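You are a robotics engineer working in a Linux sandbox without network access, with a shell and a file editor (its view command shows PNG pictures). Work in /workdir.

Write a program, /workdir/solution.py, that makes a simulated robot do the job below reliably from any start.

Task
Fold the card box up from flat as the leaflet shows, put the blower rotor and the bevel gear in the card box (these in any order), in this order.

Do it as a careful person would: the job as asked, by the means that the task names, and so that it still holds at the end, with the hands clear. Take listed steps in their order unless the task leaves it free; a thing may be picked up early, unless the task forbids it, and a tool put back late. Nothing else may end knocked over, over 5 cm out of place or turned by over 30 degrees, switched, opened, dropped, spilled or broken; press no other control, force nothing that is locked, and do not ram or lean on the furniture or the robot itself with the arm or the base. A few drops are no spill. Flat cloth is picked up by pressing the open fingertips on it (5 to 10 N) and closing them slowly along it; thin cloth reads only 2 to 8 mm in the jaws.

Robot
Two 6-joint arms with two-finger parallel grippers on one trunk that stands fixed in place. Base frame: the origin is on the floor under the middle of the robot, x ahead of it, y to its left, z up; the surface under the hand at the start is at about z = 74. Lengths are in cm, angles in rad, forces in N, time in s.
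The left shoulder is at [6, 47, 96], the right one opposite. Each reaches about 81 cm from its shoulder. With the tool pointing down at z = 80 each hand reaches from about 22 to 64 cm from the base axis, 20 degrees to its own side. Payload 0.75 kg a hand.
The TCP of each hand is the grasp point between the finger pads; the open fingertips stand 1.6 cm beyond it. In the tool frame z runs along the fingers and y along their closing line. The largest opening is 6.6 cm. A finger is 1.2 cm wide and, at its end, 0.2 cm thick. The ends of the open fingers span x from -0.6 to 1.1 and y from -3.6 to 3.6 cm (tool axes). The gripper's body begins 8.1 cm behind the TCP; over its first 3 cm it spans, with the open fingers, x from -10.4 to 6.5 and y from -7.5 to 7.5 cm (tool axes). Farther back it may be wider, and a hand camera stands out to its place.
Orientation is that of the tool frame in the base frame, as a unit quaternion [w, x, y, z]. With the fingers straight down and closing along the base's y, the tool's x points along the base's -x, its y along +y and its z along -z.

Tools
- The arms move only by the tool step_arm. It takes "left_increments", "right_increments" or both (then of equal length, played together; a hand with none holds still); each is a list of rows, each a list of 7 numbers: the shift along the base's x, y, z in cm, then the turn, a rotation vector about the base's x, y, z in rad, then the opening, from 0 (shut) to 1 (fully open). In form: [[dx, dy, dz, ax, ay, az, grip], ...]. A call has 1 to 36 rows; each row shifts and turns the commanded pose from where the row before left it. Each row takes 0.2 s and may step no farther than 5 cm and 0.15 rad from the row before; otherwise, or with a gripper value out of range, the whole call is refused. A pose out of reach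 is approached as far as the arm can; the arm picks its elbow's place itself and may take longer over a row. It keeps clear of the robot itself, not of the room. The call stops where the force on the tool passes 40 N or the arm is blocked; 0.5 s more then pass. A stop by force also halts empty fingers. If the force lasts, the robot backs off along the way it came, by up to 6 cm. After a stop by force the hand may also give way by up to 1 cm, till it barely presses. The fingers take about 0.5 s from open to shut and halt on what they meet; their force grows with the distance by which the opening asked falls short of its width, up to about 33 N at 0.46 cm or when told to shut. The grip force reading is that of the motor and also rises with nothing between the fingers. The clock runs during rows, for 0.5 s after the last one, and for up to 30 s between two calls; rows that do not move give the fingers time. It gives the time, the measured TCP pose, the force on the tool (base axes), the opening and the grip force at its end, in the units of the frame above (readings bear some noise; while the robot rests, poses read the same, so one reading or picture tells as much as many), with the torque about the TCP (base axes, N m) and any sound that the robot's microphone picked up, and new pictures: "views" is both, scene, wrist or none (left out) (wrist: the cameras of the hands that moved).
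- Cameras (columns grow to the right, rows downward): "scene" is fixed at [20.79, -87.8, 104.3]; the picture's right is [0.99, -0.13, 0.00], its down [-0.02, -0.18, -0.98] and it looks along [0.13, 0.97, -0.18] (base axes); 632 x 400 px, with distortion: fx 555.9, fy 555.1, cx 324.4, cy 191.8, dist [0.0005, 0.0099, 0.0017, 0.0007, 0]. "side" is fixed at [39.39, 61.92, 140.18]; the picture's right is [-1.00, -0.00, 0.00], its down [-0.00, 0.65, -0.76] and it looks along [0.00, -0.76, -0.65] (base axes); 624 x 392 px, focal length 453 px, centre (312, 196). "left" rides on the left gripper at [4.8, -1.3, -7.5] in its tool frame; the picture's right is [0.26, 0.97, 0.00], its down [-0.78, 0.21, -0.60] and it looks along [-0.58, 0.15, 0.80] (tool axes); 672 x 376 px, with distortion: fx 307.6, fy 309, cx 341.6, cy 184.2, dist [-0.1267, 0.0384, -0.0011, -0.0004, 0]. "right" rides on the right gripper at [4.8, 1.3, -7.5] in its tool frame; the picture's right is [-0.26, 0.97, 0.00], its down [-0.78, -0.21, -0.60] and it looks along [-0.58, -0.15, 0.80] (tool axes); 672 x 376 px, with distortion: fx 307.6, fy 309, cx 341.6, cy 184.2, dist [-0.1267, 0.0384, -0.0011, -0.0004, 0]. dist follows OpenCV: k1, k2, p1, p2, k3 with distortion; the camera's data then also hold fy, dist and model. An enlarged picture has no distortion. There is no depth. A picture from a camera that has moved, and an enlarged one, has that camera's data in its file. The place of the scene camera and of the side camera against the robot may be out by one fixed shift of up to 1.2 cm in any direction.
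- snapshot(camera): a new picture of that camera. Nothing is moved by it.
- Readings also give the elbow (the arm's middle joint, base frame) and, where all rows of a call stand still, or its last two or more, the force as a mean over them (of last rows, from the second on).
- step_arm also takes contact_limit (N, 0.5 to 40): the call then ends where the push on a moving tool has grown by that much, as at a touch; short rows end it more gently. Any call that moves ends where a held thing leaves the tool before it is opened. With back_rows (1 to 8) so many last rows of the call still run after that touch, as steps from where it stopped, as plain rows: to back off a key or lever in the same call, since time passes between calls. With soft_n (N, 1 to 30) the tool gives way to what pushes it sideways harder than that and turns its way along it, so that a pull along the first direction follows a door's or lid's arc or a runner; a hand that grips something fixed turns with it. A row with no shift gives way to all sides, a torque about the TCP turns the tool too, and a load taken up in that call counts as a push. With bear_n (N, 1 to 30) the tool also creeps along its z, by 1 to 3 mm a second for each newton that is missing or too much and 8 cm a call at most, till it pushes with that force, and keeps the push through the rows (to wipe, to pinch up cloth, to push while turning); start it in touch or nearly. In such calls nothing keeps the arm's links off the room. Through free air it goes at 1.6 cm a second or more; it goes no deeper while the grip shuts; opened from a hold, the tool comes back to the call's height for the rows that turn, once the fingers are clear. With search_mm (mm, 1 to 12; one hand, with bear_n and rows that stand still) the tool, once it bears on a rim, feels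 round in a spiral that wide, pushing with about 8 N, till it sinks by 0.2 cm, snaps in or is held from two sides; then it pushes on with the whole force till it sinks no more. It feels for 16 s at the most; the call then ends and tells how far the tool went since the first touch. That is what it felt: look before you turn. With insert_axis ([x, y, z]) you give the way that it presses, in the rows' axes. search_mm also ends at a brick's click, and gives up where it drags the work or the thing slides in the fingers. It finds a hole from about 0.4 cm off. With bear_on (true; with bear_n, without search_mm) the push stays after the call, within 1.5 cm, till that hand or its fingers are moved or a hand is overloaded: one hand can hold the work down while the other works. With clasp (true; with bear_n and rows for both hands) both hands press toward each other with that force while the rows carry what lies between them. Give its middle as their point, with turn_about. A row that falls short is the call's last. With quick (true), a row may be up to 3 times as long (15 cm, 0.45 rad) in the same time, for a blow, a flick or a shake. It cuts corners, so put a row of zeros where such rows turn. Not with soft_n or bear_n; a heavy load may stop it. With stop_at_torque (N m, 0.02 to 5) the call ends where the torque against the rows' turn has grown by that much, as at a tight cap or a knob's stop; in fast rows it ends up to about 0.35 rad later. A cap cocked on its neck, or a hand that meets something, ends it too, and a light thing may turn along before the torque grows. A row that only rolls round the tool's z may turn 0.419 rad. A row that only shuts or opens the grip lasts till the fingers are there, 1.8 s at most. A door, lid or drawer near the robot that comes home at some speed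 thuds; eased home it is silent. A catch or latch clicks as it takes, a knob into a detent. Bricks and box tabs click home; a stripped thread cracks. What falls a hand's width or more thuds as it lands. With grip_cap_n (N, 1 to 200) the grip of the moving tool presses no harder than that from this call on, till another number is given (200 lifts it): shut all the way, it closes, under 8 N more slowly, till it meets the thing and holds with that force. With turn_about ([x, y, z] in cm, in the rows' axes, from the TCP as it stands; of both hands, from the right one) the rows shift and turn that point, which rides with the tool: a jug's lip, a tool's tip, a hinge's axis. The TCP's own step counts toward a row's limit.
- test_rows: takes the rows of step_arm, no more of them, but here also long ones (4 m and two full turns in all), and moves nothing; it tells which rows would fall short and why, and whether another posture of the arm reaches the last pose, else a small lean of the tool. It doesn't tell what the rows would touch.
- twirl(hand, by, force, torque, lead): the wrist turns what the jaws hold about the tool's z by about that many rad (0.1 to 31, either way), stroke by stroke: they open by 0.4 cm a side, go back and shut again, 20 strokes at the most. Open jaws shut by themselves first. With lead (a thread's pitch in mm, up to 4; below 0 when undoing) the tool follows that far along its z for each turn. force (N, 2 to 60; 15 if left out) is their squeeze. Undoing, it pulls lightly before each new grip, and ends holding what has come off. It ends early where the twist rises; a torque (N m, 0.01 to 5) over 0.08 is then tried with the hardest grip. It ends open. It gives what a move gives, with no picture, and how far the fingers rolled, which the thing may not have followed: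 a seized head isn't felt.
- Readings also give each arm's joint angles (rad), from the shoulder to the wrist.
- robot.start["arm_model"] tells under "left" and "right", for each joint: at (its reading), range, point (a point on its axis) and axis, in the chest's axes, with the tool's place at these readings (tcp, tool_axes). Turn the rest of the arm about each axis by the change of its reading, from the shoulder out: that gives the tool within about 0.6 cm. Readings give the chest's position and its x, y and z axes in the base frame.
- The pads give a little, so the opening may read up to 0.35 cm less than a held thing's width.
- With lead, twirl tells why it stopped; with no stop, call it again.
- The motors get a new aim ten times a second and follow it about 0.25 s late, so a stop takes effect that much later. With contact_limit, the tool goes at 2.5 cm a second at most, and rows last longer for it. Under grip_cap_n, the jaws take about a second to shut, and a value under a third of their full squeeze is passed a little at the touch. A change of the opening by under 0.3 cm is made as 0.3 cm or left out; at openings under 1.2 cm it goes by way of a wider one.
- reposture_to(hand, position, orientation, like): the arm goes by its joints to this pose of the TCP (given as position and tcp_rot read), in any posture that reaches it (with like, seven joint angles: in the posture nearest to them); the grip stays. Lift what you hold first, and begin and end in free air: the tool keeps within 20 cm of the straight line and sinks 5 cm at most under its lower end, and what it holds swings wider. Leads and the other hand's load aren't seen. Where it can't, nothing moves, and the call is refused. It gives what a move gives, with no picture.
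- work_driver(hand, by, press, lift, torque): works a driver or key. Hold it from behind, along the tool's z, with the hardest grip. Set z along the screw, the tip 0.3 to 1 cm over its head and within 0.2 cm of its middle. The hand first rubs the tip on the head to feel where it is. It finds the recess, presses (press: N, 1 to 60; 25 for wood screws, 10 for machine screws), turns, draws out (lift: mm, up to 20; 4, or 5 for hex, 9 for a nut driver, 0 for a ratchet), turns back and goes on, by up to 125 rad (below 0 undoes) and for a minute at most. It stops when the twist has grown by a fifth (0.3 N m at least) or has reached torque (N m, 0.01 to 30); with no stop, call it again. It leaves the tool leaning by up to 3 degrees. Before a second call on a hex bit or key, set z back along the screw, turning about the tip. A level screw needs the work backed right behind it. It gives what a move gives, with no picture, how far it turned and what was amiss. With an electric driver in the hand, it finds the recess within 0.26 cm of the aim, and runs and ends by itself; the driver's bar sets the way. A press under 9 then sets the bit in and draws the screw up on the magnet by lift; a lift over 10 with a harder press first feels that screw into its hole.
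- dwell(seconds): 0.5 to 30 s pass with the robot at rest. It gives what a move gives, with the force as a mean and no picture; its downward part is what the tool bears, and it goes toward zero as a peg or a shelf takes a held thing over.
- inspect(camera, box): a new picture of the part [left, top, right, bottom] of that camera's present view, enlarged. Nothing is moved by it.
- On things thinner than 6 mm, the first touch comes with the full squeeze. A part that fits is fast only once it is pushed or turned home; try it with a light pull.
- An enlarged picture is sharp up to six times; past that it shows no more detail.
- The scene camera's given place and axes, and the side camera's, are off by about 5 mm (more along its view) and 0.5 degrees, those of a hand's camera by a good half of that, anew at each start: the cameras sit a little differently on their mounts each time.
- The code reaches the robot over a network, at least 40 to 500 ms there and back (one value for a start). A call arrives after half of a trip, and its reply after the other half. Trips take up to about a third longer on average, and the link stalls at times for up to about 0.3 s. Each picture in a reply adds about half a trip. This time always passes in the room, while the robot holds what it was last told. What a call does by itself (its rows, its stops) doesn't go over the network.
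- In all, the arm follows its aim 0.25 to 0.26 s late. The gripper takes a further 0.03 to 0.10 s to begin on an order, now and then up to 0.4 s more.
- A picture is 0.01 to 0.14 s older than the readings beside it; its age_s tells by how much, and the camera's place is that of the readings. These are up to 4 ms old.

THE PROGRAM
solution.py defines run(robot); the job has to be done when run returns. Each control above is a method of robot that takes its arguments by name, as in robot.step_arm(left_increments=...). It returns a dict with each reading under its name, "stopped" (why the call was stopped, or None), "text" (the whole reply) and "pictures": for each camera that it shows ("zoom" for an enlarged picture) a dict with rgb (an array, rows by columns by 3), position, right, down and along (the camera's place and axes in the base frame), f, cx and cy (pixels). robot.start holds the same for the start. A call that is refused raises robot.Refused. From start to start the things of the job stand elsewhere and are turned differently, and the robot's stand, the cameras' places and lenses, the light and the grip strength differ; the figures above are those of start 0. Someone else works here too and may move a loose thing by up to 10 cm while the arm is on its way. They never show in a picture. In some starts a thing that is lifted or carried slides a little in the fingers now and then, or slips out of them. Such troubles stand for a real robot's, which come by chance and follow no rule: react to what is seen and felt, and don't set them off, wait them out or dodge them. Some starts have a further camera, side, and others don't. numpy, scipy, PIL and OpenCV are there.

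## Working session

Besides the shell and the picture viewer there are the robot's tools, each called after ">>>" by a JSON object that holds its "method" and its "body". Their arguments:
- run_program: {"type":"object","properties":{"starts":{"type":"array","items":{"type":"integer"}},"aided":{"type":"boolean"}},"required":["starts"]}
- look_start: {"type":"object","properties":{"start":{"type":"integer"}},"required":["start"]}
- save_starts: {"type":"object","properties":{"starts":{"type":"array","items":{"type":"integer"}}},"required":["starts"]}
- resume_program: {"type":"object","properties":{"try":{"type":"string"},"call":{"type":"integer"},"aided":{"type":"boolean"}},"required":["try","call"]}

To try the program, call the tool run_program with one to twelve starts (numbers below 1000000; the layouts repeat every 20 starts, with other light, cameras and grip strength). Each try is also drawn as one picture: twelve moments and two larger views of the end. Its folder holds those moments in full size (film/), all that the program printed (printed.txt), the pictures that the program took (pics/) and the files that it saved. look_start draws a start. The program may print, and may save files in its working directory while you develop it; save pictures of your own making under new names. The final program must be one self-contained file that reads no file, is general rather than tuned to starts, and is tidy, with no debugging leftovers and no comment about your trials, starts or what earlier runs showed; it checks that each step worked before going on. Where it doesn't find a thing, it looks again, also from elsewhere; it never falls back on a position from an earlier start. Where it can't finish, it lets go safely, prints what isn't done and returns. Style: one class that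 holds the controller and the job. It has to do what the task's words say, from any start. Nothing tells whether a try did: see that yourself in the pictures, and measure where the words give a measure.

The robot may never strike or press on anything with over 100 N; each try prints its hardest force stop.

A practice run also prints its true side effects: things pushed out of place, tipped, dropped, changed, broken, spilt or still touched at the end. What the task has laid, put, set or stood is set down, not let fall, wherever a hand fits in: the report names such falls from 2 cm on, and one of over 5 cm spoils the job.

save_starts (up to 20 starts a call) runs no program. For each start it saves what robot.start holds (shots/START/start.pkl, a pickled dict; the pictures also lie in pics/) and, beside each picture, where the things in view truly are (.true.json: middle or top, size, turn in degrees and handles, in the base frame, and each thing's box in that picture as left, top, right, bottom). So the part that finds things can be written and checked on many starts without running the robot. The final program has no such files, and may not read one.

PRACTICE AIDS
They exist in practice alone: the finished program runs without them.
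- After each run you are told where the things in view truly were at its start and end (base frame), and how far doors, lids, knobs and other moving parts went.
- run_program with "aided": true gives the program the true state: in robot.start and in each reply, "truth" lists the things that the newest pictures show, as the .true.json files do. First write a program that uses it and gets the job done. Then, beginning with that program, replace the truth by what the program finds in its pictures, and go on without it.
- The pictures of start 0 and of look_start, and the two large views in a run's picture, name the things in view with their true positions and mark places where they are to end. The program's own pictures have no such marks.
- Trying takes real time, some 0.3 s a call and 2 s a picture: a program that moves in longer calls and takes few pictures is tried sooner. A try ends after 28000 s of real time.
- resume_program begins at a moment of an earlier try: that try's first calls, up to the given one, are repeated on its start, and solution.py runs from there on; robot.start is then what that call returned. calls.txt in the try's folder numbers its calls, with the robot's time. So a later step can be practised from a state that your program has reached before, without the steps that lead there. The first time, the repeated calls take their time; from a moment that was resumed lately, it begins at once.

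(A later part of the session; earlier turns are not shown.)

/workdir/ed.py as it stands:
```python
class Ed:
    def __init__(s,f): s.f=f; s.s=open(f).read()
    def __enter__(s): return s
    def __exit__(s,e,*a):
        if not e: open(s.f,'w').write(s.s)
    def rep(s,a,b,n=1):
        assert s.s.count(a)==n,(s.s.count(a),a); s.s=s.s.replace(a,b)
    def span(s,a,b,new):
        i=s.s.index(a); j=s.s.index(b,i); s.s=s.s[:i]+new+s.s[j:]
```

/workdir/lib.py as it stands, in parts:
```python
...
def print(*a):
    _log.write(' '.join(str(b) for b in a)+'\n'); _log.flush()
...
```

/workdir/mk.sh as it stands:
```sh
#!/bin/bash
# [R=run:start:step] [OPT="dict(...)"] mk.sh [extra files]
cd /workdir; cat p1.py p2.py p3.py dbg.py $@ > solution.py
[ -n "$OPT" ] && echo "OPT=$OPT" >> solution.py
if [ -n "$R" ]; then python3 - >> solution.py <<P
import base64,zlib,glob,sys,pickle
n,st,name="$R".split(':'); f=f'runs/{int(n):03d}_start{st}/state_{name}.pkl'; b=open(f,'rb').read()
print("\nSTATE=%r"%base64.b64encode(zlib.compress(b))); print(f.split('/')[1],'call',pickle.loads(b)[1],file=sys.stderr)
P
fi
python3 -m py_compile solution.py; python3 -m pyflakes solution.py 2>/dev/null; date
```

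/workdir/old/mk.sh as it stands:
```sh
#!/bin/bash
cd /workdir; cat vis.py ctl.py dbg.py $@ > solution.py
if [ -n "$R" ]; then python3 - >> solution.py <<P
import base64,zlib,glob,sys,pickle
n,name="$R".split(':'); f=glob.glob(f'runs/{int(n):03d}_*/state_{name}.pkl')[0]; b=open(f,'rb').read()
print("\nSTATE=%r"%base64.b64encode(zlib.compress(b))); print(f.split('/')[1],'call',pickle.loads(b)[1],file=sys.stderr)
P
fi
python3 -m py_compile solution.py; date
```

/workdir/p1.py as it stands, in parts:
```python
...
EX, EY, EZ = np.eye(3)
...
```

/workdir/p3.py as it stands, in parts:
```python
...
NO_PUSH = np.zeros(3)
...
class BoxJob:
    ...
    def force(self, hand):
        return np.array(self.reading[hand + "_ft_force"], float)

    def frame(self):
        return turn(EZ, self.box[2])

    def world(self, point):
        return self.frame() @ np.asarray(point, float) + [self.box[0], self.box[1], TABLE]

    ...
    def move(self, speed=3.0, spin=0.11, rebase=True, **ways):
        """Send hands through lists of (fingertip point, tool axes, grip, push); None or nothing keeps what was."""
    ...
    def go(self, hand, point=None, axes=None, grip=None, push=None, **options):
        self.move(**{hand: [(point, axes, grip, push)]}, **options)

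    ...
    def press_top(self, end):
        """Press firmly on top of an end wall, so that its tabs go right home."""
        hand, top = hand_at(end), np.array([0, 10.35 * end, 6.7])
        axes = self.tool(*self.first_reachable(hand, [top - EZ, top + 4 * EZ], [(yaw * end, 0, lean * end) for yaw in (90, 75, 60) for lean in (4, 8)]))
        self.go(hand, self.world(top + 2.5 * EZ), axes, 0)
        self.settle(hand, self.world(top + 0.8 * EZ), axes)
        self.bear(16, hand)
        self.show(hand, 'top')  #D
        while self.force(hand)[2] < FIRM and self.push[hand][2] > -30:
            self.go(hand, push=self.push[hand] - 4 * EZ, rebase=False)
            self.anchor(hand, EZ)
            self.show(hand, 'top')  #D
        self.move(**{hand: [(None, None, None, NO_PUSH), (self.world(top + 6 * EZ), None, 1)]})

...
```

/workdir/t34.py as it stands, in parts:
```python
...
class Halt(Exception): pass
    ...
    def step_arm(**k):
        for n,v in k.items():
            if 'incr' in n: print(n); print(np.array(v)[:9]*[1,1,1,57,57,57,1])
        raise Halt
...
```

```bash
cd /workdir && awk 'NR>=233 && NR<=268 {printf "%s:%s(%.1f) ", $1, substr($4,1,4), $2-p} {p=$2}' runs/103_start113/calls.txt; echo; echo; awk 'NR>=230 {printf "%s:%s(%.1f) ", $1, substr($4,1,4), $2-p} {p=$2}' runs/102_start113/calls.txt; echo; sed -n 170,189p runs/103_start113/log.txt | cut -c1-200; grep -n "def move" -A62 p3.py | cut -c1-190
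```

```text
233:step(4.3) 234:snap(0.2) 235:step(1.5) 236:step(1.5) 237:snap(0.3) 238:step(4.5) 239:snap(0.2) 240:step(2.3) 241:step(3.3) 242:step(1.9) 243:step(1.2) 244:step(0.9) 245:step(1.4) 246:step(2.1) 247:step(1.1) 248:step(1.6) 249:step(1.7) 250:step(2.2) 251:step(1.7) 252:step(1.7) 253:step(1.6) 254:step(2.3) 255:step(1.9) 256:step(4.3) 257:snap(0.1) 258:step(1.6) 259:step(0.8) 260:step(0.9) 261:step(0.9) 262:step(1.4) 263:step(0.8) 264:step(0.9) 265:step(0.9) 266:step(0.8) 267:step(2.8) 268:step(1.4) 

230:step(2.8) 231:step(1.7) 232:step(1.4) 233:step(1.5) 234:step(2.0) 235:step(1.4) 236:dwel(10.6) 237:step(2.2) 238:step(2.5) 239:snap(0.1) 240:step(3.0) 241:step(1.1) 242:step(1.5) 243:snap(0.1) 244:step(2.8) 245:step(1.7) 246:step(1.4) 247:step(1.5) 248:step(1.9) 249:step(1.5) 250:dwel(10.7) 251:step(2.1) 252:step(2.5) 253:snap(0.1) 254:step(1.7) 255:step(1.9) 256:snap(0.1) 257:step(2.3) 258:step(1.3) 259:dwel(1.7) 260:step(1.2) 261:step(0.9) 262:step(2.0) 263:snap(0.3) 264:step(4.6) 265:snap(0.1) 266:step(1.3) 267:step(1.5) 268:step(1.2) 269:step(1.5) 270:step(2.2) 271:step(1.5) 272:snap(0.2) 273:step(2.7) 274:step(2.1) 275:dwel(5.6) 276:step(2.8) 277:step(1.0) 278:step(4.3) 279:snap(0.1) 280:step(1.6) 281:step(1.4) 282:snap(0.2) 283:step(4.5) 284:snap(0.2) 285:step(2.2) 286:step(3.3) 287:step(1.8) 288:step(1.3) 289:step(1.4) 290:step(1.4) 291:step(1.7) 292:step(2.2) 293:step(1.7) 294:step(4.3) 295:snap(0.1) 296:step(1.5) 297:step(1.0) 298:step(0.8) 299:step(0.9) 300:step(1.5) 301:step(0.8) 302:step(0.9) 303:step(0.8) 304:step(0.9) 305:step(2.2) 306:step(1.5) 307:step(3.1) 308:step(1.9) 309:snap(0.1) 310:step(1.7) 311:step(1.3) 312:step(1.5) 313:step(1.0) 314:step(2.5) 315:snap(0.1) 316:step(4.5) 317:snap(0.2) 318:step(1.3) 319:step(1.4) 320:step(1.3) 321:step(1.4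) 322:step(2.3) 323:step(1.7) 324:snap(0.1) 325:step(1.9) 326:step(2.1) 327:dwel(5.6) 328:step(2.7) 329:step(1.1) 330:step(4.2) 331:snap(0.3) 332:step(1.5) 333:step(1.5) 334:snap(0.1) 335:step(4.6) 336:snap(0.1) 337:step(2.3) 338:step(3.5) 339:step(1.8) 340:step(1.3) 341:step(1.4) 342:step(1.4) 343:step(2.2) 344:step(2.2) 345:step(1.9) 346:step(4.3) 347:snap(0.1) 348:step(1.6) 349:step(0.8) 350:step(1.5) 351:step(0.8) 352:step(0.9) 353:step(2.0) 354:step(2.3) 355:step(1.5) 356:step(4.9) 357:snap(0.1) 358:step(2.0) 359:snap(0.1) 360:step(1.1) 361:step(0.9) 362:step(1.3) 363:step(0.8) 364:step(2.5) 365:step(1.2) 366:step(4.7) 367:snap(0.1) 368:step(2.0) 369:step(1.8) 370:step(1.3) 371:step(2.1) 372:step(2.1) 373:snap(0.1) 374:step(4.4) 375:snap(0.2) 376:step(1.9) 377:snap(0.1) 378:step(1.2) 379:step(0.8) 380:step(0.9) 381:step(0.8) 382:step(1.5) 383:step(0.8) 384:step(2.5) 385:step(1.2) 386:step(4.7) 387:snap(0.1) 388:step(1.6) 389:step(1.8) 390:step(1.2) 391:step(1.7) 392:step(2.0) 393:snap(0.2) 394:step(1.7) 395:step(3.7) 
STEP 15 roll_flap -1 call 234 t405 | F88 B88 rf88 lf88 rb90 lb87 Ro50 Rt24 Ri1 box[31.5 12.   0. ] t0
 carried t406 l [6.8 3.4 3.3] F [-0.  3.  7.] op 0.2/33 | F88 B88 rf88 lf88 rb90 lb87 Ro50 Rt24 Ri1 box[31.5 12.   0. ] t0
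 look42 r 12+145/87 box [-0.1 -0.3  0.2] dz -0.48 w [-2.4 -0.  -0.4] F86 B86 rf86 lf86 rb88 lb84 Ro53 Rt21
 axes right (0, 0, -3)
 look43 r 15+133/50 box [-0.3 -0.  -0.3] dz -0.25 w [-2.4 -0.4 -0.3] F86 B86 rf86 lf86 rb88 lb84 Ro53 Rt21
   m[-0.4 0.1 0.1] [-4 -9 3] [-0.7 -10.9 8.0] H[0.1 0.2 -0.1] [0 1 7] [6.7 3.1 3.3] F88 B88 rf90 lf88 rb90 lb87 Ro90 Rt51 Ri10 box[31.5 12.   0. ] t0
   m[-0.2 -0.3 0.4] [-1 1 6] [-0.5 -9.9 4.4] H[0.1 0.2 -0.1] [-1 2 7] [6.7 3.1 3.3] F88 B88 rf89 lf88 rb89 lb87 Ro88 Rt99 Ri27 box[31.5 12.   0. ] t0
   m[-0.2 -0.2 0.4] [4 10 4] [-0.5 -10.1 2.9] H[-0.0 0.0 -0.1] [0 -0 6] [6.6 3.2 3.3] F88 B88 rf90 lf88 rb90 lb86 Ro89 Rt98 Ri63 box[31.5 11.7  0. ] t0
 shut t424 r [ -0.  -10.1   1.7] F [2. 3. 6.] op 2.0/33 | F88 B88 rf90 lf88 rb90 lb86 Ro89 Rt88 Ri77 box[31.4 11.6  1. ] t0
 shut t429 r [ -2.9 -10.3   1.8] F [1. 1. 1.] op 0.9/33 | F87 B88 rf90 lf88 rb90 lb86 Ro90 Rt72 Ri108 box[31.5 11.9  0. ] t0
 down t430 r [ -3.  -10.4   1.7] F [ 3.  5. 13.] op 0.9/12 | F87 B88 rf90 lf88 rb90 lb86 Ro90 Rt76 Ri104 box[31.5 11.8  0. ] t0
 shut t436 r [  3.2 -10.4   1.6] F [-3. -5.  5.] op 0.9/34 | F87 B88 rf90 lf88 rb90 lb86 Ro90 Rt79 Ri101 box[31.5 11.9  0. ] t0
  # ['heard: click, click']
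 down t438 r [  3.2 -10.4   1.6] F [-0. -2. 17.] op 0.9/12 | F87 B88 rf90 lf88 rb90 lb86 Ro90 Rt80 Ri100 box[31.5 11.9  0. ] t0
 look44 r 22+248/66 box [-0.2 -0.3  0.2] dz -0.16 w [-2.1 -0.5 -0.3] F86 B86 rf86 lf86 rb88 lb84 Ro91 Rt85 Ri95
 axes right (-90, 0, -4)
 top t453 r [ -0.2 -10.2   6.5] F [ 1.  2. 18.] op 0.0/24 | F87 B88 rf90 lf88 rb90 lb86 Ro90 Rt85 Ri94 box[31.5 11.9  0. ] t0
 top t454 r [ -0.2 -10.3   6.5] F [ 0.  0. 18.] op 0.0/25 | F87 B88 rf90 lf88 rb90 lb86 Ro90 Rt85 Ri94 box[31.5 11.9  0. ] t0
 top t454 r [ -0.2 -10.3   6.5] F [ 5.  9. 25.] op 0.0/25 | F87 B88 rf90 lf88 rb90 lb86 Ro90 Rt86 Ri94 box[31.5 11.9  0. ] t0
 top t455 r [ -0.2 -10.3   6.5] F [ 4. 10. 28.] op 0.0/25 | F87 B88 rf90 lf88 rb90 lb86 Ro90 Rt86 Ri94 box[31.5 11.9  0. ] t0
218:    def move(self, speed=3.0, spin=0.11, rebase=True, **ways):
219-        """Send hands through lists of (fingertip point, tool axes, grip, push); None or nothing keeps what was."""
220-        options = {k: ways.pop(k) for k in list(ways) if k not in HANDS}
221-        paths = {hand: [] for hand in ways}
222-        state = {hand: (*self.target(hand), self.grip[hand], self.push[hand]) for hand in ways}
223-        for leg in range(max(map(len, ways.values()))):
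224-            goals = {hand: [old if new is None else new for old, new in itertools.zip_longest(state[hand], way[min(leg, len(way) - 1)])]
225-                     for hand, way in ways.items()}
226-            swings = {hand: rotvec(goals[hand][1] @ state[hand][1].T) for hand in ways}
227-            count = max(math.ceil(max(np.linalg.norm(goals[hand][0] - state[hand][0]) / speed, np.linalg.norm(swings[hand]) / spin,
228-                                      np.linalg.norm(goals[hand][3] - state[hand][3]) / 6, 1)) for hand in ways)
229-            for hand, t in itertools.product(ways, np.arange(1, count + 1) / count):
230-                (point, axes, _, push), goal = state[hand], goals[hand]
231-                axes = self.twist[hand].T @ from_rotvec(swings[hand] * t) @ axes
232-                position = point + (goal[0] - point) * t - self.offset[hand] - axes @ TIP
233-                paths[hand].append((position, axes, float(np.clip(goal[2], 0, 1)), push + (goal[3] - push) * t))
234-            state = goals
235-        for first in range(0, max(map(len, paths.values())), 36):
236-            rows = {hand + "_increments": self.rows(hand, path[first:first + 36]) for hand, path in paths.items()}
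237-            self.take(self.robot.step_arm(**rows, **options))
238-            self.trail(rows)  #D
239-            if self.reading["stopped"]:
240-                for hand in HANDS:
241-                    self.rest(hand)
242-                raise RuntimeError("a move was stopped")
243-        short = "short by" in self.reading["text"] and max(np.linalg.norm(self.aim[hand][0] - self.read(hand)[0]) for hand in ways) > 1.5
244-        if rebase or short:
245-            self.aim.update({hand: self.read(hand) for hand in ways})
246-        if short:
247-            raise RuntimeError("a pose was out of reach")
248-
249-    def go(self, hand, point=None, axes=None, grip=None, push=None, **options):
250-        self.move(**{hand: [(point, axes, grip, push)]}, **options)
251-
252-    def keep(self, seconds):
253-        """Hold a fold: the longer a crease is held, the less it springs back."""
254-        self.take(self.robot.dwell(seconds=seconds))
255-
256-    def anchor(self, hand, axes=1):
257-        """Take the place where a pressing hand has stuck as its aim, along these axes. Returns how far off it was."""
258-        miss = (self.pose(hand)[0] - self.target(hand)[0]) * axes
259-        self.aim[hand] = self.aim[hand][0] + miss, self.aim[hand][1]
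260-        self.ahead[hand] = self.ahead[hand] - np.r_[miss, 0, 0, 0]
261-        return np.linalg.norm(miss)
262-
263-    def settle(self, hand, point, axes):
264-        """Go to a pose in free air, and correct what is left."""
265-        for _ in range(3):
266-            now, now_axes = self.pose(hand)
267-            if np.linalg.norm(point - now) < 0.15 and np.linalg.norm(rotvec(axes @ now_axes.T)) < 0.01:
268-                return
269-            self.go(hand, point, axes)
270-
271-    def travel(self, hand, point, axes, grip, height=12):
272-        """Up, across and down."""
273-        if self.pinching and self.pinching[0] == hand:
274-            self.pinching = None
275-            self.move(**{hand: [(None, None, 0.45, NO_PUSH), (), ()]})
276-        start, start_axes = self.target(hand)
277-        high = [np.r_[p[:2], max(p[2], TABLE + height)] for p in (start, point)]
278-        halfway = [((high[0] + high[1]) / 2, DOWN)] if np.linalg.norm(rotvec(axes @ start_axes.T)) > 2.2 else []
279-        self.move(**{hand: [(None, None, None, NO_PUSH), (high[0],), *halfway, (high[1], axes, grip), (point,)]})
280-
```

```bash
cd /workdir && cat > probe.py <<'E'
def run(robot):
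    print([l for l in robot.start["text"].splitlines() if l.startswith("heard")])
    r = robot.snapshot(camera="scene")
    for src in (robot.start, r):
        print({t["name"].replace("card box ", ""): t.get("now") for t in src.get("truth") or [] if "wall" in t["name"]})
E
cp probe.py solution.py; tail -3 runs/102_start113/calls.txt
```

```text
393 663.9 s snapshot
394 665.6 s step_arm
395 669.3 s step_arm
```

>>> {"method": "resume_program", "body": {"try": "102_start113", "call": 291, "aided": true}}

```text
start 113: the program ran to its end; ended at 497 s after 1 calls; force stops 1, the hardest at 44 N; side effects: om box back is still touched; om box right side is still touched; om box right inner is still touched; picture: runs/104_start113/film.png
truly, at the start (base frame, cm): card box middle [35.3, 26.6, 74.1], turned -66.0 degrees; blower rotor middle [22.0, -6.6, 75.7], turned -100.0 degrees; card box inside top [35.6, 26.8, 74.3], turned -66.0 degrees; bevel gear middle [29.9, -7.9, 75.6], turned -100.0 degrees; card box right front ear middle [31.9, 10.4, 74.1], turned to 0.0 degrees (shut 90.0, open 0.0); order tray middle [25.9, -7.2, 74.6], turned -100.0 degrees; card box right inner wall middle [43.8, 7.6, 74.1], turned to 0.0 degrees (shut 90.0, open 0.0); card box right wall top middle [42.4, 10.7, 74.1], turned to 0.0 degrees (shut 90.0, open 0.0); card box right outer wall middle [41.0, 13.9, 74.1], turned to 0.0 degrees (shut 90.0, open 0.0); card box front wall middle [26.3, 22.6, 74.1], turned to 0.0 degrees (shut 90.0, open 0.0); card box left back ear middle [38.6, 42.9, 74.1], turned to 0.0 degrees (shut 90.0, open 0.0); card box left outer wall middle [29.5, 39.4, 74.1], turned to 0.0 degrees (shut 90.0, open 0.0); card box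 right back ear middle [49.6, 18.3, 74.1], turned to 0.0 degrees (shut 90.0, open 0.0); card box left wall top middle [28.1, 42.6, 74.1], turned to 0.0 degrees (shut 90.0, open 0.0); card box back wall middle [44.2, 30.7, 74.1], turned to 0.0 degrees (shut 90.0, open 0.0); card box left inner wall middle [26.7, 45.7, 74.1], turned to 0.0 degrees (shut 90.0, open 0.0)
truly, at the end (base frame, cm): card box middle [31.7, 11.9, 74.1], turned -90.0 degrees; blower rotor middle [21.9, -6.8, 75.7], turned -101.0 degrees; card box inside top [32.1, 11.9, 74.3], turned -90.0 degrees; bevel gear middle [29.7, -8.3, 75.6], turned -101.0 degrees; card box right outer wall middle [31.7, 1.0, 77.3], turned to 89.7 degrees (shut 90.0, open 0.0); card box right inner wall middle [31.7, 1.7, 77.5], turned to 99.5 degrees (shut 90.0, open 0.0); card box right wall top middle [31.7, 1.3, 80.5], turned to 80.8 degrees (shut 90.0, open 0.0); card box right back ear middle [35.5, 1.3, 77.3], turned to 89.6 degrees (shut 90.0, open 0.0); card box right front ear middle [27.9, 1.4, 77.3], turned to 89.6 degrees (shut 90.0, open 0.0); card box back wall middle [38.5, 11.9, 77.3], turned to 88.1 degrees (shut 90.0, open 0.0); card box left back ear middle [35.5, 22.6, 77.3], turned to 85.8 degrees (shut 90.0, open 0.0); order tray middle [25.8, -7.6, 74.6], turned -102.0 degrees; card box front wall middle [24.9, 11.9, 77.3], turned to 86.8 degrees (shut 90.0, open 0.0); card box left front ear middle [27.9, 22.5, 77.3], turned to 87.5 degrees (shut 90.0, open 0.0); card box left outer wall middle [31.7, 25.9, 74.2], turned to 0.2 degrees (shut 90.0, open 0.0); card box left wall top middle [31.7, 29.3, 74.2], turned to 0.3 degrees (shut 90.0, open 0.0)
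truly, parts that move: card box right front ear turns from 90 (shut) to 0 (open) degrees: 0 at the start, -26.4 to 153.3 on the way, 89.6 at the end; card box right inner wall turns from 90 (shut) to 0 (open) degrees: 0 at the start, 0 to 107.9 on the way, 99.5 at the end; card box right wall top turns from 90 (shut) to 0 (open) degrees: 0 at the start, 0 to 98.6 on the way, 80.8 at the end; card box right outer wall turns from 90 (shut) to 0 (open) degrees: 0 at the start, 0 to 90.4 on the way, 89.7 at the end; card box front wall turns from 90 (shut) to 0 (open) degrees: 0 at the start, 0 to 145.9 on the way, 86.8 at the end; card box left back ear turns from 90 (shut) to 0 (open) degrees: 0 at the start, -19.2 to 145 on the way, 85.8 at the end; card box left outer wall turns from 90 (shut) to 0 (open) degrees: 0 at the start, 0 to 0.2 on the way, 0.2 at the end; card box right back ear turns from 90 (shut) to 0 (open) degrees: 0 at the start, -19.2 to 151.6 on the way, 89.6 at the end
['heard: click, click']
{'right outer wall': 89.7, 'right inner wall': 99.5, 'right wall top': 80.8, 'back wall': 88.1, 'front wall': 86.8, 'left outer wall': 0.2, 'left wall top': 0.3}
{'right outer wall': 89.7, 'right inner wall': 99.5, 'right wall top': 80.8, 'back wall': 88.1, 'front wall': 86.8, 'left outer wall': 0.2, 'left wall top': 0.3}
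```

>>> {"method": "resume_program", "body": {"try": "102_start113", "call": 305, "aided": true}}

```text
start 113: the program ran to its end; ended at 517 s after 1 calls; force stops 0; side effects: om box back is still touched; picture: runs/105_start113/film.png
truly, at the start (base frame, cm): card box middle [35.3, 26.6, 74.1], turned -66.0 degrees; blower rotor middle [22.0, -6.6, 75.7], turned -100.0 degrees; card box inside top [35.6, 26.8, 74.3], turned -66.0 degrees; bevel gear middle [29.9, -7.9, 75.6], turned -100.0 degrees; card box right front ear middle [31.9, 10.4, 74.1], turned to 0.0 degrees (shut 90.0, open 0.0); order tray middle [25.9, -7.2, 74.6], turned -100.0 degrees; card box right inner wall middle [43.8, 7.6, 74.1], turned to 0.0 degrees (shut 90.0, open 0.0); card box right wall top middle [42.4, 10.7, 74.1], turned to 0.0 degrees (shut 90.0, open 0.0); card box right outer wall middle [41.0, 13.9, 74.1], turned to 0.0 degrees (shut 90.0, open 0.0); card box front wall middle [26.3, 22.6, 74.1], turned to 0.0 degrees (shut 90.0, open 0.0); card box left back ear middle [38.6, 42.9, 74.1], turned to 0.0 degrees (shut 90.0, open 0.0); card box left outer wall middle [29.5, 39.4, 74.1], turned to 0.0 degrees (shut 90.0, open 0.0); card box right back ear middle [49.6, 18.3, 74.1], turned to 0.0 degrees (shut 90.0, open 0.0); card box left wall top middle [28.1, 42.6, 74.1], turned to 0.0 degrees (shut 90.0, open 0.0); card box back wall middle [44.2, 30.7, 74.1], turned to 0.0 degrees (shut 90.0, open 0.0); card box left inner wall middle [26.7, 45.7, 74.1], turned to 0.0 degrees (shut 90.0, open 0.0)
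truly, at the end (base frame, cm): card box middle [31.7, 11.8, 74.2], turned -90.0 degrees; blower rotor middle [21.9, -6.8, 75.7], turned -101.0 degrees; card box inside top [32.1, 11.8, 74.3], turned -90.0 degrees; bevel gear middle [29.7, -8.3, 75.6], turned -101.0 degrees; card box back wall middle [38.5, 11.8, 77.3], turned to 88.1 degrees (shut 90.0, open 0.0); card box left back ear middle [35.5, 22.5, 77.3], turned to 85.8 degrees (shut 90.0, open 0.0); card box right wall top middle [31.7, 1.3, 80.5], turned to 81.0 degrees (shut 90.0, open 0.0); card box right inner wall middle [31.7, 1.7, 77.5], turned to 98.3 degrees (shut 90.0, open 0.0); card box right outer wall middle [31.7, 1.0, 77.3], turned to 89.6 degrees (shut 90.0, open 0.0); card box right front ear middle [27.9, 1.3, 77.3], turned to 89.6 degrees (shut 90.0, open 0.0); card box right back ear middle [35.5, 1.3, 77.3], turned to 89.6 degrees (shut 90.0, open 0.0); card box left front ear middle [27.9, 22.5, 77.3], turned to 87.5 degrees (shut 90.0, open 0.0); card box left outer wall middle [31.7, 25.8, 74.2], turned to 0.2 degrees (shut 90.0, open 0.0); card box front wall middle [24.9, 11.9, 77.3], turned to 86.8 degrees (shut 90.0, open 0.0); card box left wall top middle [31.7, 29.3, 74.2], turned to 0.3 degrees (shut 90.0, open 0.0); order tray middle [25.8, -7.6, 74.6], turned -102.0 degrees
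truly, parts that move: card box right front ear turns from 90 (shut) to 0 (open) degrees: 0 at the start, 0 to 89.6 on the way, 89.6 at the end; card box right inner wall turns from 90 (shut) to 0 (open) degrees: 0 at the start, 0 to 99.5 on the way, 98.3 at the end; card box right wall top turns from 90 (shut) to 0 (open) degrees: 0 at the start, 0 to 81 on the way, 81 at the end; card box right outer wall turns from 90 (shut) to 0 (open) degrees: 0 at the start, 0 to 89.7 on the way, 89.6 at the end; card box front wall turns from 90 (shut) to 0 (open) degrees: 0 at the start, 0 to 86.8 on the way, 86.8 at the end; card box left back ear turns from 90 (shut) to 0 (open) degrees: 0 at the start, 0 to 85.8 on the way, 85.8 at the end; card box left outer wall turns from 90 (shut) to 0 (open) degrees: 0 at the start, 0 to 0.2 on the way, 0.2 at the end; card box right back ear turns from 90 (shut) to 0 (open) degrees: 0 at the start, 0 to 89.6 on the way, 89.6 at the end
[]
{'back wall': 88.1, 'right wall top': 81.0, 'right inner wall': 98.3, 'right outer wall': 89.6, 'left outer wall': 0.2, 'front wall': 86.8, 'left wall top': 0.3, 'left inner wall': -0.0}
{'back wall': 88.1, 'right wall top': 81.0, 'right inner wall': 98.3, 'right outer wall': 89.6, 'left outer wall': 0.2, 'front wall': 86.8, 'left wall top': 0.3, 'left inner wall': -0.0}
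```

```bash
cd /workdir && cat > probe.py <<'E'
import numpy as np
def run(robot):
    def show(tag, r):
        s = robot.snapshot(camera="scene")
        T = {t["name"].replace("card box ", ""): t for t in s.get("truth") or []}
        print(tag, np.round(r["right_position"], 2), np.round(r["right_ft_force"]), {k: t.get("now") for k, t in T.items() if k.startswith("right") and "wall" in k}, T.get("card box", {}).get("centre"), r["stopped"])
        return s
    show("start", robot.start)
    c = robot.start["pictures"] if "pictures" in robot.start else None
    z = robot.inspect(camera="scene", box=[230, 200, 390, 300])
    import cv2
    cv2.imwrite("a.png", z["pictures"]["zoom"]["rgb"][:, :, ::-1])
    w = robot.snapshot(camera="right")
    cv2.imwrite("b.png", w["pictures"]["right"]["rgb"][:, :, ::-1])
    for k in range(5):
        show("in", robot.step_arm(right_increments=[[0, 0.25, 0, 0, 0, 0, 0], [0] * 7]))
    show("up", robot.step_arm(right_increments=[[0, -1, 3, 0, 0, 0, 0], [0, 0, 3, 0, 0, 0, 0]]))
E
cp probe.py solution.py
```

```text
(no output)
```

>>> {"method": "resume_program", "body": {"try": "102_start113", "call": 304, "aided": true}}

```text
start 113: the program ran to its end; ended at 523 s after 15 calls; force stops 0; side effects: om box back is still touched; picture: runs/106_start113/film.png
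truly, at the start (base frame, cm): card box middle [35.3, 26.6, 74.1], turned -66.0 degrees; blower rotor middle [22.0, -6.6, 75.7], turned -100.0 degrees; card box inside top [35.6, 26.8, 74.3], turned -66.0 degrees; bevel gear middle [29.9, -7.9, 75.6], turned -100.0 degrees; card box right front ear middle [31.9, 10.4, 74.1], turned to 0.0 degrees (shut 90.0, open 0.0); order tray middle [25.9, -7.2, 74.6], turned -100.0 degrees; card box right inner wall middle [43.8, 7.6, 74.1], turned to 0.0 degrees (shut 90.0, open 0.0); card box right wall top middle [42.4, 10.7, 74.1], turned to 0.0 degrees (shut 90.0, open 0.0); card box right outer wall middle [41.0, 13.9, 74.1], turned to 0.0 degrees (shut 90.0, open 0.0); card box front wall middle [26.3, 22.6, 74.1], turned to 0.0 degrees (shut 90.0, open 0.0); card box left back ear middle [38.6, 42.9, 74.1], turned to 0.0 degrees (shut 90.0, open 0.0); card box left outer wall middle [29.5, 39.4, 74.1], turned to 0.0 degrees (shut 90.0, open 0.0); card box right back ear middle [49.6, 18.3, 74.1], turned to 0.0 degrees (shut 90.0, open 0.0); card box left wall top middle [28.1, 42.6, 74.1], turned to 0.0 degrees (shut 90.0, open 0.0); card box back wall middle [44.2, 30.7, 74.1], turned to 0.0 degrees (shut 90.0, open 0.0); card box left inner wall middle [26.7, 45.7, 74.1], turned to 0.0 degrees (shut 90.0, open 0.0)
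truly, at the end (base frame, cm): card box middle [31.5, 11.6, 74.2], turned -90.0 degrees; blower rotor middle [21.9, -6.8, 75.7], turned -101.0 degrees; card box inside top [31.9, 11.6, 74.3], turned -90.0 degrees; bevel gear middle [29.7, -8.3, 75.6], turned -101.0 degrees; card box right wall top middle [31.5, 1.1, 80.5], turned to 85.8 degrees (shut 90.0, open 0.0); card box back wall middle [38.3, 11.6, 77.3], turned to 88.2 degrees (shut 90.0, open 0.0); card box right outer wall middle [31.5, 0.8, 77.3], turned to 89.5 degrees (shut 90.0, open 0.0); card box right inner wall middle [31.5, 1.5, 77.4], turned to 93.5 degrees (shut 90.0, open 0.0); card box right front ear middle [27.7, 1.1, 77.3], turned to 89.6 degrees (shut 90.0, open 0.0); card box left back ear middle [35.3, 22.3, 77.3], turned to 85.8 degrees (shut 90.0, open 0.0); order tray middle [25.8, -7.6, 74.6], turned -102.0 degrees; card box left front ear middle [27.7, 22.3, 77.3], turned to 87.5 degrees (shut 90.0, open 0.0); card box left outer wall middle [31.6, 25.6, 74.2], turned to 0.1 degrees (shut 90.0, open 0.0); card box front wall middle [24.7, 11.6, 77.3], turned to 86.8 degrees (shut 90.0, open 0.0); card box left wall top middle [31.6, 29.1, 74.2], turned to 0.3 degrees (shut 90.0, open 0.0); card box left inner wall middle [31.6, 32.5, 74.2], turned to -0.0 degrees (shut 90.0, open 0.0)
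truly, parts that move: card box right front ear turns from 90 (shut) to 0 (open) degrees: 0 at the start, 0 to 90 on the way, 89.6 at the end; card box right inner wall turns from 90 (shut) to 0 (open) degrees: 0 at the start, 0 to 99.5 on the way, 93.5 at the end; card box right wall top turns from 90 (shut) to 0 (open) degrees: 0 at the start, 0 to 85.8 on the way, 85.8 at the end; card box right outer wall turns from 90 (shut) to 0 (open) degrees: 0 at the start, 0 to 90.4 on the way, 89.5 at the end; card box front wall turns from 90 (shut) to 0 (open) degrees: 0 at the start, 0 to 86.8 on the way, 86.8 at the end; card box left back ear turns from 90 (shut) to 0 (open) degrees: 0 at the start, 0 to 85.8 on the way, 85.8 at the end; card box left outer wall turns from 90 (shut) to 0 (open) degrees: 0 at the start, 0 to 0.2 on the way, 0.1 at the end; card box right back ear turns from 90 (shut) to 0 (open) degrees: 0 at the start, 0 to 90 on the way, 89.6 at the end
start [31.43  0.49 82.23] [ 0.  4. 24.] {'right wall top': 80.9, 'right outer wall': 89.5, 'right inner wall': 98.4} [31.7, 11.8, 74.1] None
in [31.43  0.49 82.23] [-2. -1. 25.] {'right wall top': 81.0, 'right outer wall': 89.5, 'right inner wall': 98.3} [31.7, 11.8, 74.1] None
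in [31.43  0.5  82.24] [-1. -2. 25.] {'right wall top': 81.0, 'right outer wall': 89.5, 'right inner wall': 98.3} [31.7, 11.8, 74.1] None
in [31.44  0.53 82.22] [-4. -6. 28.] {'right wall top': 84.1, 'right outer wall': 89.6, 'right inner wall': 95.2} [31.7, 11.8, 74.1] None
in [31.47  0.63 82.21] [-4. -8. 30.] {'right wall top': 85.1, 'right outer wall': 90.4, 'right inner wall': 94.2} [31.7, 11.8, 74.1] None
in [31.47  0.64 82.21] [ -5. -10.  29.] {'right wall top': 85.6, 'right outer wall': 90.4, 'right inner wall': 93.7} [31.7, 11.8, 74.1] None
up [30.09 -2.   82.63] [ 0.  2. -3.] {'right wall top': 85.8, 'right outer wall': 89.5, 'right inner wall': 93.5} [31.5, 11.6, 74.2] None
```

```bash
cd /workdir && cp final_102.bak solution.py; ls runs/106_start113
```

```text
a.png
b.png
calls.txt
film
film.png
pics
printed.txt
solution.py
```

```bash
cd /workdir && python3 - <<'E'
from ed import Ed
with Ed('p3.py') as e:
    e.rep('''            self.show(hand, 'top')  #D
        self.move(**{hand: [(None, None, None, NO_PUSH), (self.world(top + 6 * EZ), None, 1)]})
''','''            self.show(hand, 'top')  #D
        self.move(rebase=False, **{hand: [(None, None, None, self.push[hand] - 10 * end * self.frame() @ EY), ()]})
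        self.show(hand, 'inward')  #D
        self.move(**{hand: [(None, None, None, NO_PUSH), (self.world(top + 6 * EZ), None, 1)]})
''')
    e.rep('"""Press firmly on top of an end wall, so that its tabs go right home."""','"""Press firmly on top of an end wall, then also inwards, so that its tabs go right home and its top lies square."""')
E
grep -n "def rows" -A26 p3.py | cut -c1-190; R=103:113:15 OPT="dict(until='pick_part',maxfail=8,maxrep=6,tmax=1800)" ./mk.sh
```

```text
197:    def rows(self, hand, path):
198-        """Command rows that take a hand along a list of (TCP, tool axes, grip, push)."""
199-        position, axes = self.aim[hand]
200-        joints = self.solve(hand, self.joints(hand), position, axes)
201-        rows = []
202-        for next_position, next_axes, self.grip[hand], self.push[hand] in path:
203-            before, joints = joints, self.solve(hand, joints, next_position, next_axes)
204-            self.sense[hand] = np.clip(self.sense[hand] + (joints - before) / 0.0015, -1, 1)
205-            lead = self.ahead[hand] + np.clip(self.lead(hand, joints) - self.ahead[hand], -MOST_LEAD, MOST_LEAD)
206-            swing = from_rotvec(lead[3:]) @ next_axes @ axes.T @ from_rotvec(-self.ahead[hand][3:])
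207-            shift = next_position - position + lead[:3] - self.ahead[hand][:3]
208-            rows.append([*map(float, shift), *map(float, rotvec(swing)), self.grip[hand]])
209-            position, axes, self.ahead[hand] = next_position, next_axes, lead
210-        self.aim[hand] = position, axes
211-        return rows
212-
213-    def take(self, reply):
214-        self.reading = reply
215-        self.clicks[1 if self.locked else -1] += sum(line.count("click") for line in reply["text"].splitlines() if line.startswith("heard"))
216-        self.heard(reply)  #D
217-
218-    def move(self, speed=3.0, spin=0.11, rebase=True, **ways):
219-        """Send hands through lists of (fingertip point, tool axes, grip, push); None or nothing keeps what was."""
220-        options = {k: ways.pop(k) for k in list(ways) if k not in HANDS}
221-        paths = {hand: [] for hand in ways}
222-        state = {hand: (*self.target(hand), self.grip[hand], self.push[hand]) for hand in ways}
223-        for leg in range(max(map(len, ways.values()))):
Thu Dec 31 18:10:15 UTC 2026103_start113 call 234
```

>>> {"method": "resume_program", "body": {"try": "103_start113", "call": 234, "aided": true}}

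```text
start 113: the program ran to its end; ended at 555 s after 89 calls; force stops 0; side effects: om box back is still touched; picture: runs/107_start113/film.png
truly, at the start (base frame, cm): card box middle [35.3, 26.6, 74.1], turned -66.0 degrees; blower rotor middle [22.0, -6.6, 75.7], turned -100.0 degrees; card box inside top [35.6, 26.8, 74.3], turned -66.0 degrees; bevel gear middle [29.9, -7.9, 75.6], turned -100.0 degrees; card box right front ear middle [31.9, 10.4, 74.1], turned to 0.0 degrees (shut 90.0, open 0.0); order tray middle [25.9, -7.2, 74.6], turned -100.0 degrees; card box right inner wall middle [43.8, 7.6, 74.1], turned to 0.0 degrees (shut 90.0, open 0.0); card box right wall top middle [42.4, 10.7, 74.1], turned to 0.0 degrees (shut 90.0, open 0.0); card box right outer wall middle [41.0, 13.9, 74.1], turned to 0.0 degrees (shut 90.0, open 0.0); card box front wall middle [26.3, 22.6, 74.1], turned to 0.0 degrees (shut 90.0, open 0.0); card box left back ear middle [38.6, 42.9, 74.1], turned to 0.0 degrees (shut 90.0, open 0.0); card box left outer wall middle [29.5, 39.4, 74.1], turned to 0.0 degrees (shut 90.0, open 0.0); card box right back ear middle [49.6, 18.3, 74.1], turned to 0.0 degrees (shut 90.0, open 0.0); card box left wall top middle [28.1, 42.6, 74.1], turned to 0.0 degrees (shut 90.0, open 0.0); card box back wall middle [44.2, 30.7, 74.1], turned to 0.0 degrees (shut 90.0, open 0.0); card box left inner wall middle [26.7, 45.7, 74.1], turned to 0.0 degrees (shut 90.0, open 0.0)
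truly, at the end (base frame, cm): card box middle [33.1, 9.1, 74.1], turned -91.0 degrees; blower rotor middle [22.0, -6.6, 75.7], turned -100.0 degrees; card box inside top [33.5, 9.1, 74.3], turned -91.0 degrees; bevel gear middle [29.9, -7.9, 75.6], turned -100.0 degrees; card box back wall middle [39.9, 9.1, 77.3], turned to 87.5 degrees (shut 90.0, open 0.0); card box right back ear middle [36.8, -1.4, 77.3], turned to 89.6 degrees (shut 90.0, open 0.0); card box left wall top middle [33.2, 19.7, 80.5], turned to 87.6 degrees (shut 90.0, open 0.0); card box right inner wall middle [33.0, -1.0, 77.4], turned to 92.9 degrees (shut 90.0, open 0.0); card box right wall top middle [33.0, -1.4, 80.5], turned to 86.4 degrees (shut 90.0, open 0.0); card box right outer wall middle [33.0, -1.7, 77.3], turned to 89.6 degrees (shut 90.0, open 0.0); card box left inner wall middle [33.2, 19.3, 77.4], turned to 91.8 degrees (shut 90.0, open 0.0); card box left outer wall middle [33.2, 20.0, 77.3], turned to 89.5 degrees (shut 90.0, open 0.0); card box left front ear middle [29.5, 19.7, 77.2], turned to 89.6 degrees (shut 90.0, open 0.0); card box left back ear middle [37.0, 19.6, 77.3], turned to 89.6 degrees (shut 90.0, open 0.0); card box right front ear middle [29.3, -1.3, 77.2], turned to 89.6 degrees (shut 90.0, open 0.0); card box front wall middle [26.4, 9.2, 77.3], turned to 88.7 degrees (shut 90.0, open 0.0)
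truly, parts that move: card box right front ear turns from 90 (shut) to 0 (open) degrees: 0 at the start, -27.9 to 151 on the way, 89.6 at the end; card box right inner wall turns from 90 (shut) to 0 (open) degrees: 0 at the start, 0 to 109.8 on the way, 92.9 at the end; card box right wall top turns from 90 (shut) to 0 (open) degrees: 0 at the start, 0 to 98.5 on the way, 86.4 at the end; card box right outer wall turns from 90 (shut) to 0 (open) degrees: 0 at the start, 0 to 90.6 on the way, 89.6 at the end; card box front wall turns from 90 (shut) to 0 (open) degrees: 0 at the start, 0 to 147 on the way, 88.7 at the end; card box left back ear turns from 90 (shut) to 0 (open) degrees: 0 at the start, -21.9 to 146 on the way, 89.6 at the end; card box left outer wall turns from 90 (shut) to 0 (open) degrees: 0 at the start, 0 to 90.5 on the way, 89.5 at the end; card box right back ear turns from 90 (shut) to 0 (open) degrees: 0 at the start, -21.9 to 151.7 on the way, 89.6 at the end
```

```bash
cd /workdir && cp final_102.bak solution.py; grep -E "STEP|heard| top t|inward|FAILED|stop" runs/107_start113/log.txt | cut -c1-200
```

```text
STEP 15 roll_flap -1 call 234 t405 | F88 B88 rf88 lf88 rb90 lb87 Ro50 Rt24 Ri1 box[31.5 12.   0. ] t0
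  # ['heard: click, click']
 top t461 r [ -0.1 -10.4   6.4] F [ 2.  4. 18.] op 0.0/26 | F90 B86 rf90 lf88 rb90 lb86 Ro90 Rt86 Ri94 box[31.6 11.8  0. ] t0
 top t461 r [ -0.1 -10.4   6.4] F [ 5. 10. 23.] op 0.0/26 | F90 B86 rf90 lf88 rb90 lb86 Ro90 Rt86 Ri94 box[31.6 11.8  0. ] t0
 top t462 r [ -0.1 -10.4   6.4] F [ 6.  9. 26.] op 0.0/26 | F90 B86 rf90 lf88 rb90 lb86 Ro90 Rt86 Ri93 box[31.6 11.8  0. ] t0
 inward t464 r [ -0.1 -10.2   6.4] F [ -4. -22.  29.] op 0.0/26 | F90 B86 rf91 lf88 rb91 lb86 Ro91 Rt86 Ri93 box[31.6 11.8  0. ] t0
STEP 16 crease_flap 1 call 271 t466 | F90 B86 rf90 lf88 rb90 lb86 Ro90 Rt86 Ri93 box[31.6 11.8  0. ] t0
STEP 17 roll_flap 1 call 297 t512 | F90 B88 rf90 lf89 rb90 lb87 Ro90 Rt86 Ri93 Lo50 Lt22 Li1 box[32.3  9.6  0. ] t0
  # ['heard: click, click']
 top t551 l [-0.1 10.4  6.5] F [ 3. -3. 18.] op 0.0/23 | F89 B88 rf90 lf90 rb90 lb90 Ro90 Rt86 Ri93 Lo90 Lt87 Li92 box[32.3  9.4  1. ] t0
 top t552 l [-0.1 10.4  6.5] F [ 4. -3. 25.] op 0.0/23 | F89 B88 rf90 lf90 rb90 lb90 Ro90 Rt86 Ri93 Lo90 Lt87 Li92 box[32.3  9.4  1. ] t0
 inward t553 l [-0.  10.1  6.5] F [-2. 14. 24.] op 0.0/24 | F89 B88 rf90 lf91 rb90 lb91 Ro90 Rt86 Ri93 Lo90 Lt88 Li92 box[32.4  9.2  1. ] t0
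STEP 18 pick_part blower rotor call 323 t555 | F89 B88 rf90 lf90 rb90 lb90 Ro90 Rt86 Ri93 Lo90 Lt88 Li92 box[33.1  9.1 -1. ] t0
stop
```

```bash
cd /workdir && python3 - <<'E'
from ed import Ed
with Ed('p3.py') as e:
    e.rep('''        self.move(rebase=False, **{hand: [(None, None, None, self.push[hand] - 10 * end * self.frame() @ EY), ()]})
        self.show(hand, 'inward')  #D
''','''        outward = end * self.frame() @ EY
        while self.force(hand) @ outward < 5 and self.push[hand] @ outward > -7:
            self.go(hand, push=self.push[hand] - 2 * outward, rebase=False)
            self.show(hand, 'inward')  #D
''')
E
R=103:113:15 OPT="dict(until='pick_part',maxfail=8,maxrep=6,tmax=1800)" ./mk.sh
```

```text
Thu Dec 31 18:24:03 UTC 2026103_start113 call 234
```

>>> {"method": "resume_program", "body": {"try": "103_start113", "call": 234, "aided": true}}

```text
start 113: the program ran to its end; ended at 555 s after 91 calls; force stops 0; side effects: om box back is still touched; picture: runs/108_start113/film.png
truly, at the start (base frame, cm): card box middle [35.3, 26.6, 74.1], turned -66.0 degrees; blower rotor middle [22.0, -6.6, 75.7], turned -100.0 degrees; card box inside top [35.6, 26.8, 74.3], turned -66.0 degrees; bevel gear middle [29.9, -7.9, 75.6], turned -100.0 degrees; card box right front ear middle [31.9, 10.4, 74.1], turned to 0.0 degrees (shut 90.0, open 0.0); order tray middle [25.9, -7.2, 74.6], turned -100.0 degrees; card box right inner wall middle [43.8, 7.6, 74.1], turned to 0.0 degrees (shut 90.0, open 0.0); card box right wall top middle [42.4, 10.7, 74.1], turned to 0.0 degrees (shut 90.0, open 0.0); card box right outer wall middle [41.0, 13.9, 74.1], turned to 0.0 degrees (shut 90.0, open 0.0); card box front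 wall middle [26.3, 22.6, 74.1], turned to 0.0 degrees (shut 90.0, open 0.0); card box left back ear middle [38.6, 42.9, 74.1], turned to 0.0 degrees (shut 90.0, open 0.0); card box left outer wall middle [29.5, 39.4, 74.1], turned to 0.0 degrees (shut 90.0, open 0.0); card box right back ear middle [49.6, 18.3, 74.1], turned to 0.0 degrees (shut 90.0, open 0.0); card box left wall top middle [28.1, 42.6, 74.1], turned to 0.0 degrees (shut 90.0, open 0.0); card box back wall middle [44.2, 30.7, 74.1], turned to 0.0 degrees (shut 90.0, open 0.0); card box left inner wall middle [26.7, 45.7, 74.1], turned to 0.0 degrees (shut 90.0, open 0.0)
truly, at the end (base frame, cm): card box middle [32.7, 9.7, 74.1], turned -91.0 degrees; blower rotor middle [22.0, -6.6, 75.7], turned -100.0 degrees; card box inside top [33.1, 9.7, 74.3], turned -91.0 degrees; bevel gear middle [29.9, -7.9, 75.6], turned -100.0 degrees; card box back wall middle [39.5, 9.5, 77.3], turned to 87.4 degrees (shut 90.0, open 0.0); card box right back ear middle [36.3, -0.9, 77.3], turned to 89.6 degrees (shut 90.0, open 0.0); card box left wall top middle [32.9, 20.2, 80.5], turned to 87.4 degrees (shut 90.0, open 0.0); card box right inner wall middle [32.5, -0.5, 77.4], turned to 93.5 degrees (shut 90.0, open 0.0); card box right wall top middle [32.5, -0.8, 80.5], turned to 85.8 degrees (shut 90.0, open 0.0); card box right outer wall middle [32.5, -1.2, 77.3], turned to 89.6 degrees (shut 90.0, open 0.0); card box left inner wall middle [32.9, 19.8, 77.4], turned to 92.0 degrees (shut 90.0, open 0.0); card box left outer wall middle [32.9, 20.5, 77.3], turned to 89.5 degrees (shut 90.0, open 0.0); card box left front ear middle [29.1, 20.3, 77.3], turned to 89.6 degrees (shut 90.0, open 0.0); card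 box right front ear middle [28.7, -0.8, 77.3], turned to 89.6 degrees (shut 90.0, open 0.0); card box front wall middle [25.9, 9.8, 77.3], turned to 88.0 degrees (shut 90.0, open 0.0); order tray middle [25.9, -7.2, 74.6], turned -100.0 degrees
truly, parts that move: card box right front ear turns from 90 (shut) to 0 (open) degrees: 0 at the start, 0 to 90.1 on the way, 89.6 at the end; card box right inner wall turns from 90 (shut) to 0 (open) degrees: 0 at the start, 0 to 104 on the way, 93.5 at the end; card box right wall top turns from 90 (shut) to 0 (open) degrees: 0 at the start, 0 to 99.8 on the way, 85.8 at the end; card box right outer wall turns from 90 (shut) to 0 (open) degrees: 0 at the start, 0 to 90.5 on the way, 89.6 at the end; card box front wall turns from 90 (shut) to 0 (open) degrees: 0 at the start, 0 to 89.4 on the way, 88 at the end; card box left back ear turns from 90 (shut) to 0 (open) degrees: 0 at the start, 0 to 90.9 on the way, 89.6 at the end; card box left outer wall turns from 90 (shut) to 0 (open) degrees: 0 at the start, 0 to 90.5 on the way, 89.5 at the end; card box right back ear turns from 90 (shut) to 0 (open) degrees: 0 at the start, 0 to 90.7 on the way, 89.6 at the end
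```

```bash
cd /workdir && cp final_102.bak solution.py; grep -E "STEP|heard| top t|inward|FAILED|stop" runs/108_start113/log.txt | cut -c1-200
```

```text
STEP 15 roll_flap -1 call 234 t405 | F88 B88 rf88 lf88 rb90 lb87 Ro50 Rt24 Ri1 box[31.5 12.   0. ] t0
  # ['heard: click, click']
 top t461 r [  0.  -10.4   6.5] F [-0. -0. 18.] op 0.0/26 | F89 B86 rf90 lf88 rb90 lb86 Ro90 Rt85 Ri94 box[31.7 11.8  0. ] t0
 top t462 r [  0.  -10.4   6.5] F [ 4.  9. 21.] op 0.0/26 | F89 B86 rf90 lf88 rb90 lb86 Ro90 Rt86 Ri94 box[31.7 11.8  0. ] t0
 top t462 r [ -0.  -10.4   6.5] F [ 5. 10. 25.] op 0.0/26 | F89 B86 rf90 lf88 rb90 lb86 Ro90 Rt86 Ri94 box[31.7 11.8  0. ] t0
 inward t463 r [ -0.  -10.4   6.5] F [ 1.  0. 24.] op 0.0/26 | F89 B86 rf90 lf88 rb90 lb86 Ro90 Rt86 Ri94 box[31.7 11.8  0. ] t0
 inward t464 r [ -0.  -10.3   6.5] F [ 3.  2. 27.] op 0.0/26 | F89 B86 rf90 lf88 rb90 lb86 Ro90 Rt86 Ri94 box[31.7 11.8  0. ] t0
 inward t465 r [ -0.  -10.3   6.5] F [-1. -8. 28.] op 0.0/26 | F89 B86 rf90 lf88 rb91 lb86 Ro90 Rt86 Ri94 box[31.7 11.8  0. ] t0
STEP 16 crease_flap 1 call 273 t467 | F89 B86 rf90 lf88 rb90 lb86 Ro90 Rt86 Ri94 box[32.1 12.1  2. ] t0
STEP 17 roll_flap 1 call 299 t514 | F89 B87 rf90 lf89 rb90 lb87 Ro90 Rt86 Ri94 Lo50 Lt22 Li1 box[32.2  9.9  0. ] t0
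  # ['heard: click, click']
 top t548 l [-0.2 10.5  6.5] F [ 3. -4. 18.] op 0.0/24 | F88 B87 rf90 lf90 rb90 lb90 Ro90 Rt86 Ri94 Lo90 Lt87 Li92 box[32.3  9.8  0. ] t0
 top t549 l [-0.2 10.5  6.5] F [ 3. -2. 22.] op 0.0/24 | F88 B87 rf90 lf90 rb90 lb90 Ro90 Rt86 Ri94 Lo90 Lt87 Li92 box[32.3  9.8  0. ] t0
 top t550 l [-0.2 10.5  6.5] F [ 5. -6. 26.] op 0.0/25 | F88 B87 rf90 lf90 rb90 lb90 Ro90 Rt86 Ri94 Lo90 Lt87 Li92 box[32.3  9.8  0. ] t0
 inward t550 l [-0.2 10.4  6.5] F [ 4. -3. 27.] op 0.0/24 | F88 B87 rf90 lf90 rb90 lb90 Ro90 Rt86 Ri94 Lo90 Lt87 Li92 box[32.3  9.8  0. ] t0
 inward t551 l [-0.1 10.4  6.5] F [ 1.  2. 30.] op 0.0/25 | F88 B87 rf90 lf90 rb90 lb90 Ro90 Rt86 Ri94 Lo90 Lt87 Li92 box[32.3  9.8  0. ] t0
 inward t552 l [-0.1 10.4  6.5] F [ 2.  5. 28.] op 0.0/24 | F88 B87 rf90 lf90 rb90 lb90 Ro90 Rt86 Ri94 Lo90 Lt87 Li92 box[32.3  9.8  0. ] t0
 inward t553 l [-0.1 10.4  6.5] F [ 1.  9. 29.] op 0.0/25 | F88 B87 rf90 lf91 rb90 lb91 Ro90 Rt86 Ri94 Lo90 Lt87 Li92 box[32.3  9.8  0. ] t0
STEP 18 pick_part blower rotor call 325 t555 | F88 B87 rf90 lf90 rb90 lb90 Ro90 Rt86 Ri94 Lo90 Lt87 Li92 box[32.7  9.7 -1. ] t0
stop
```

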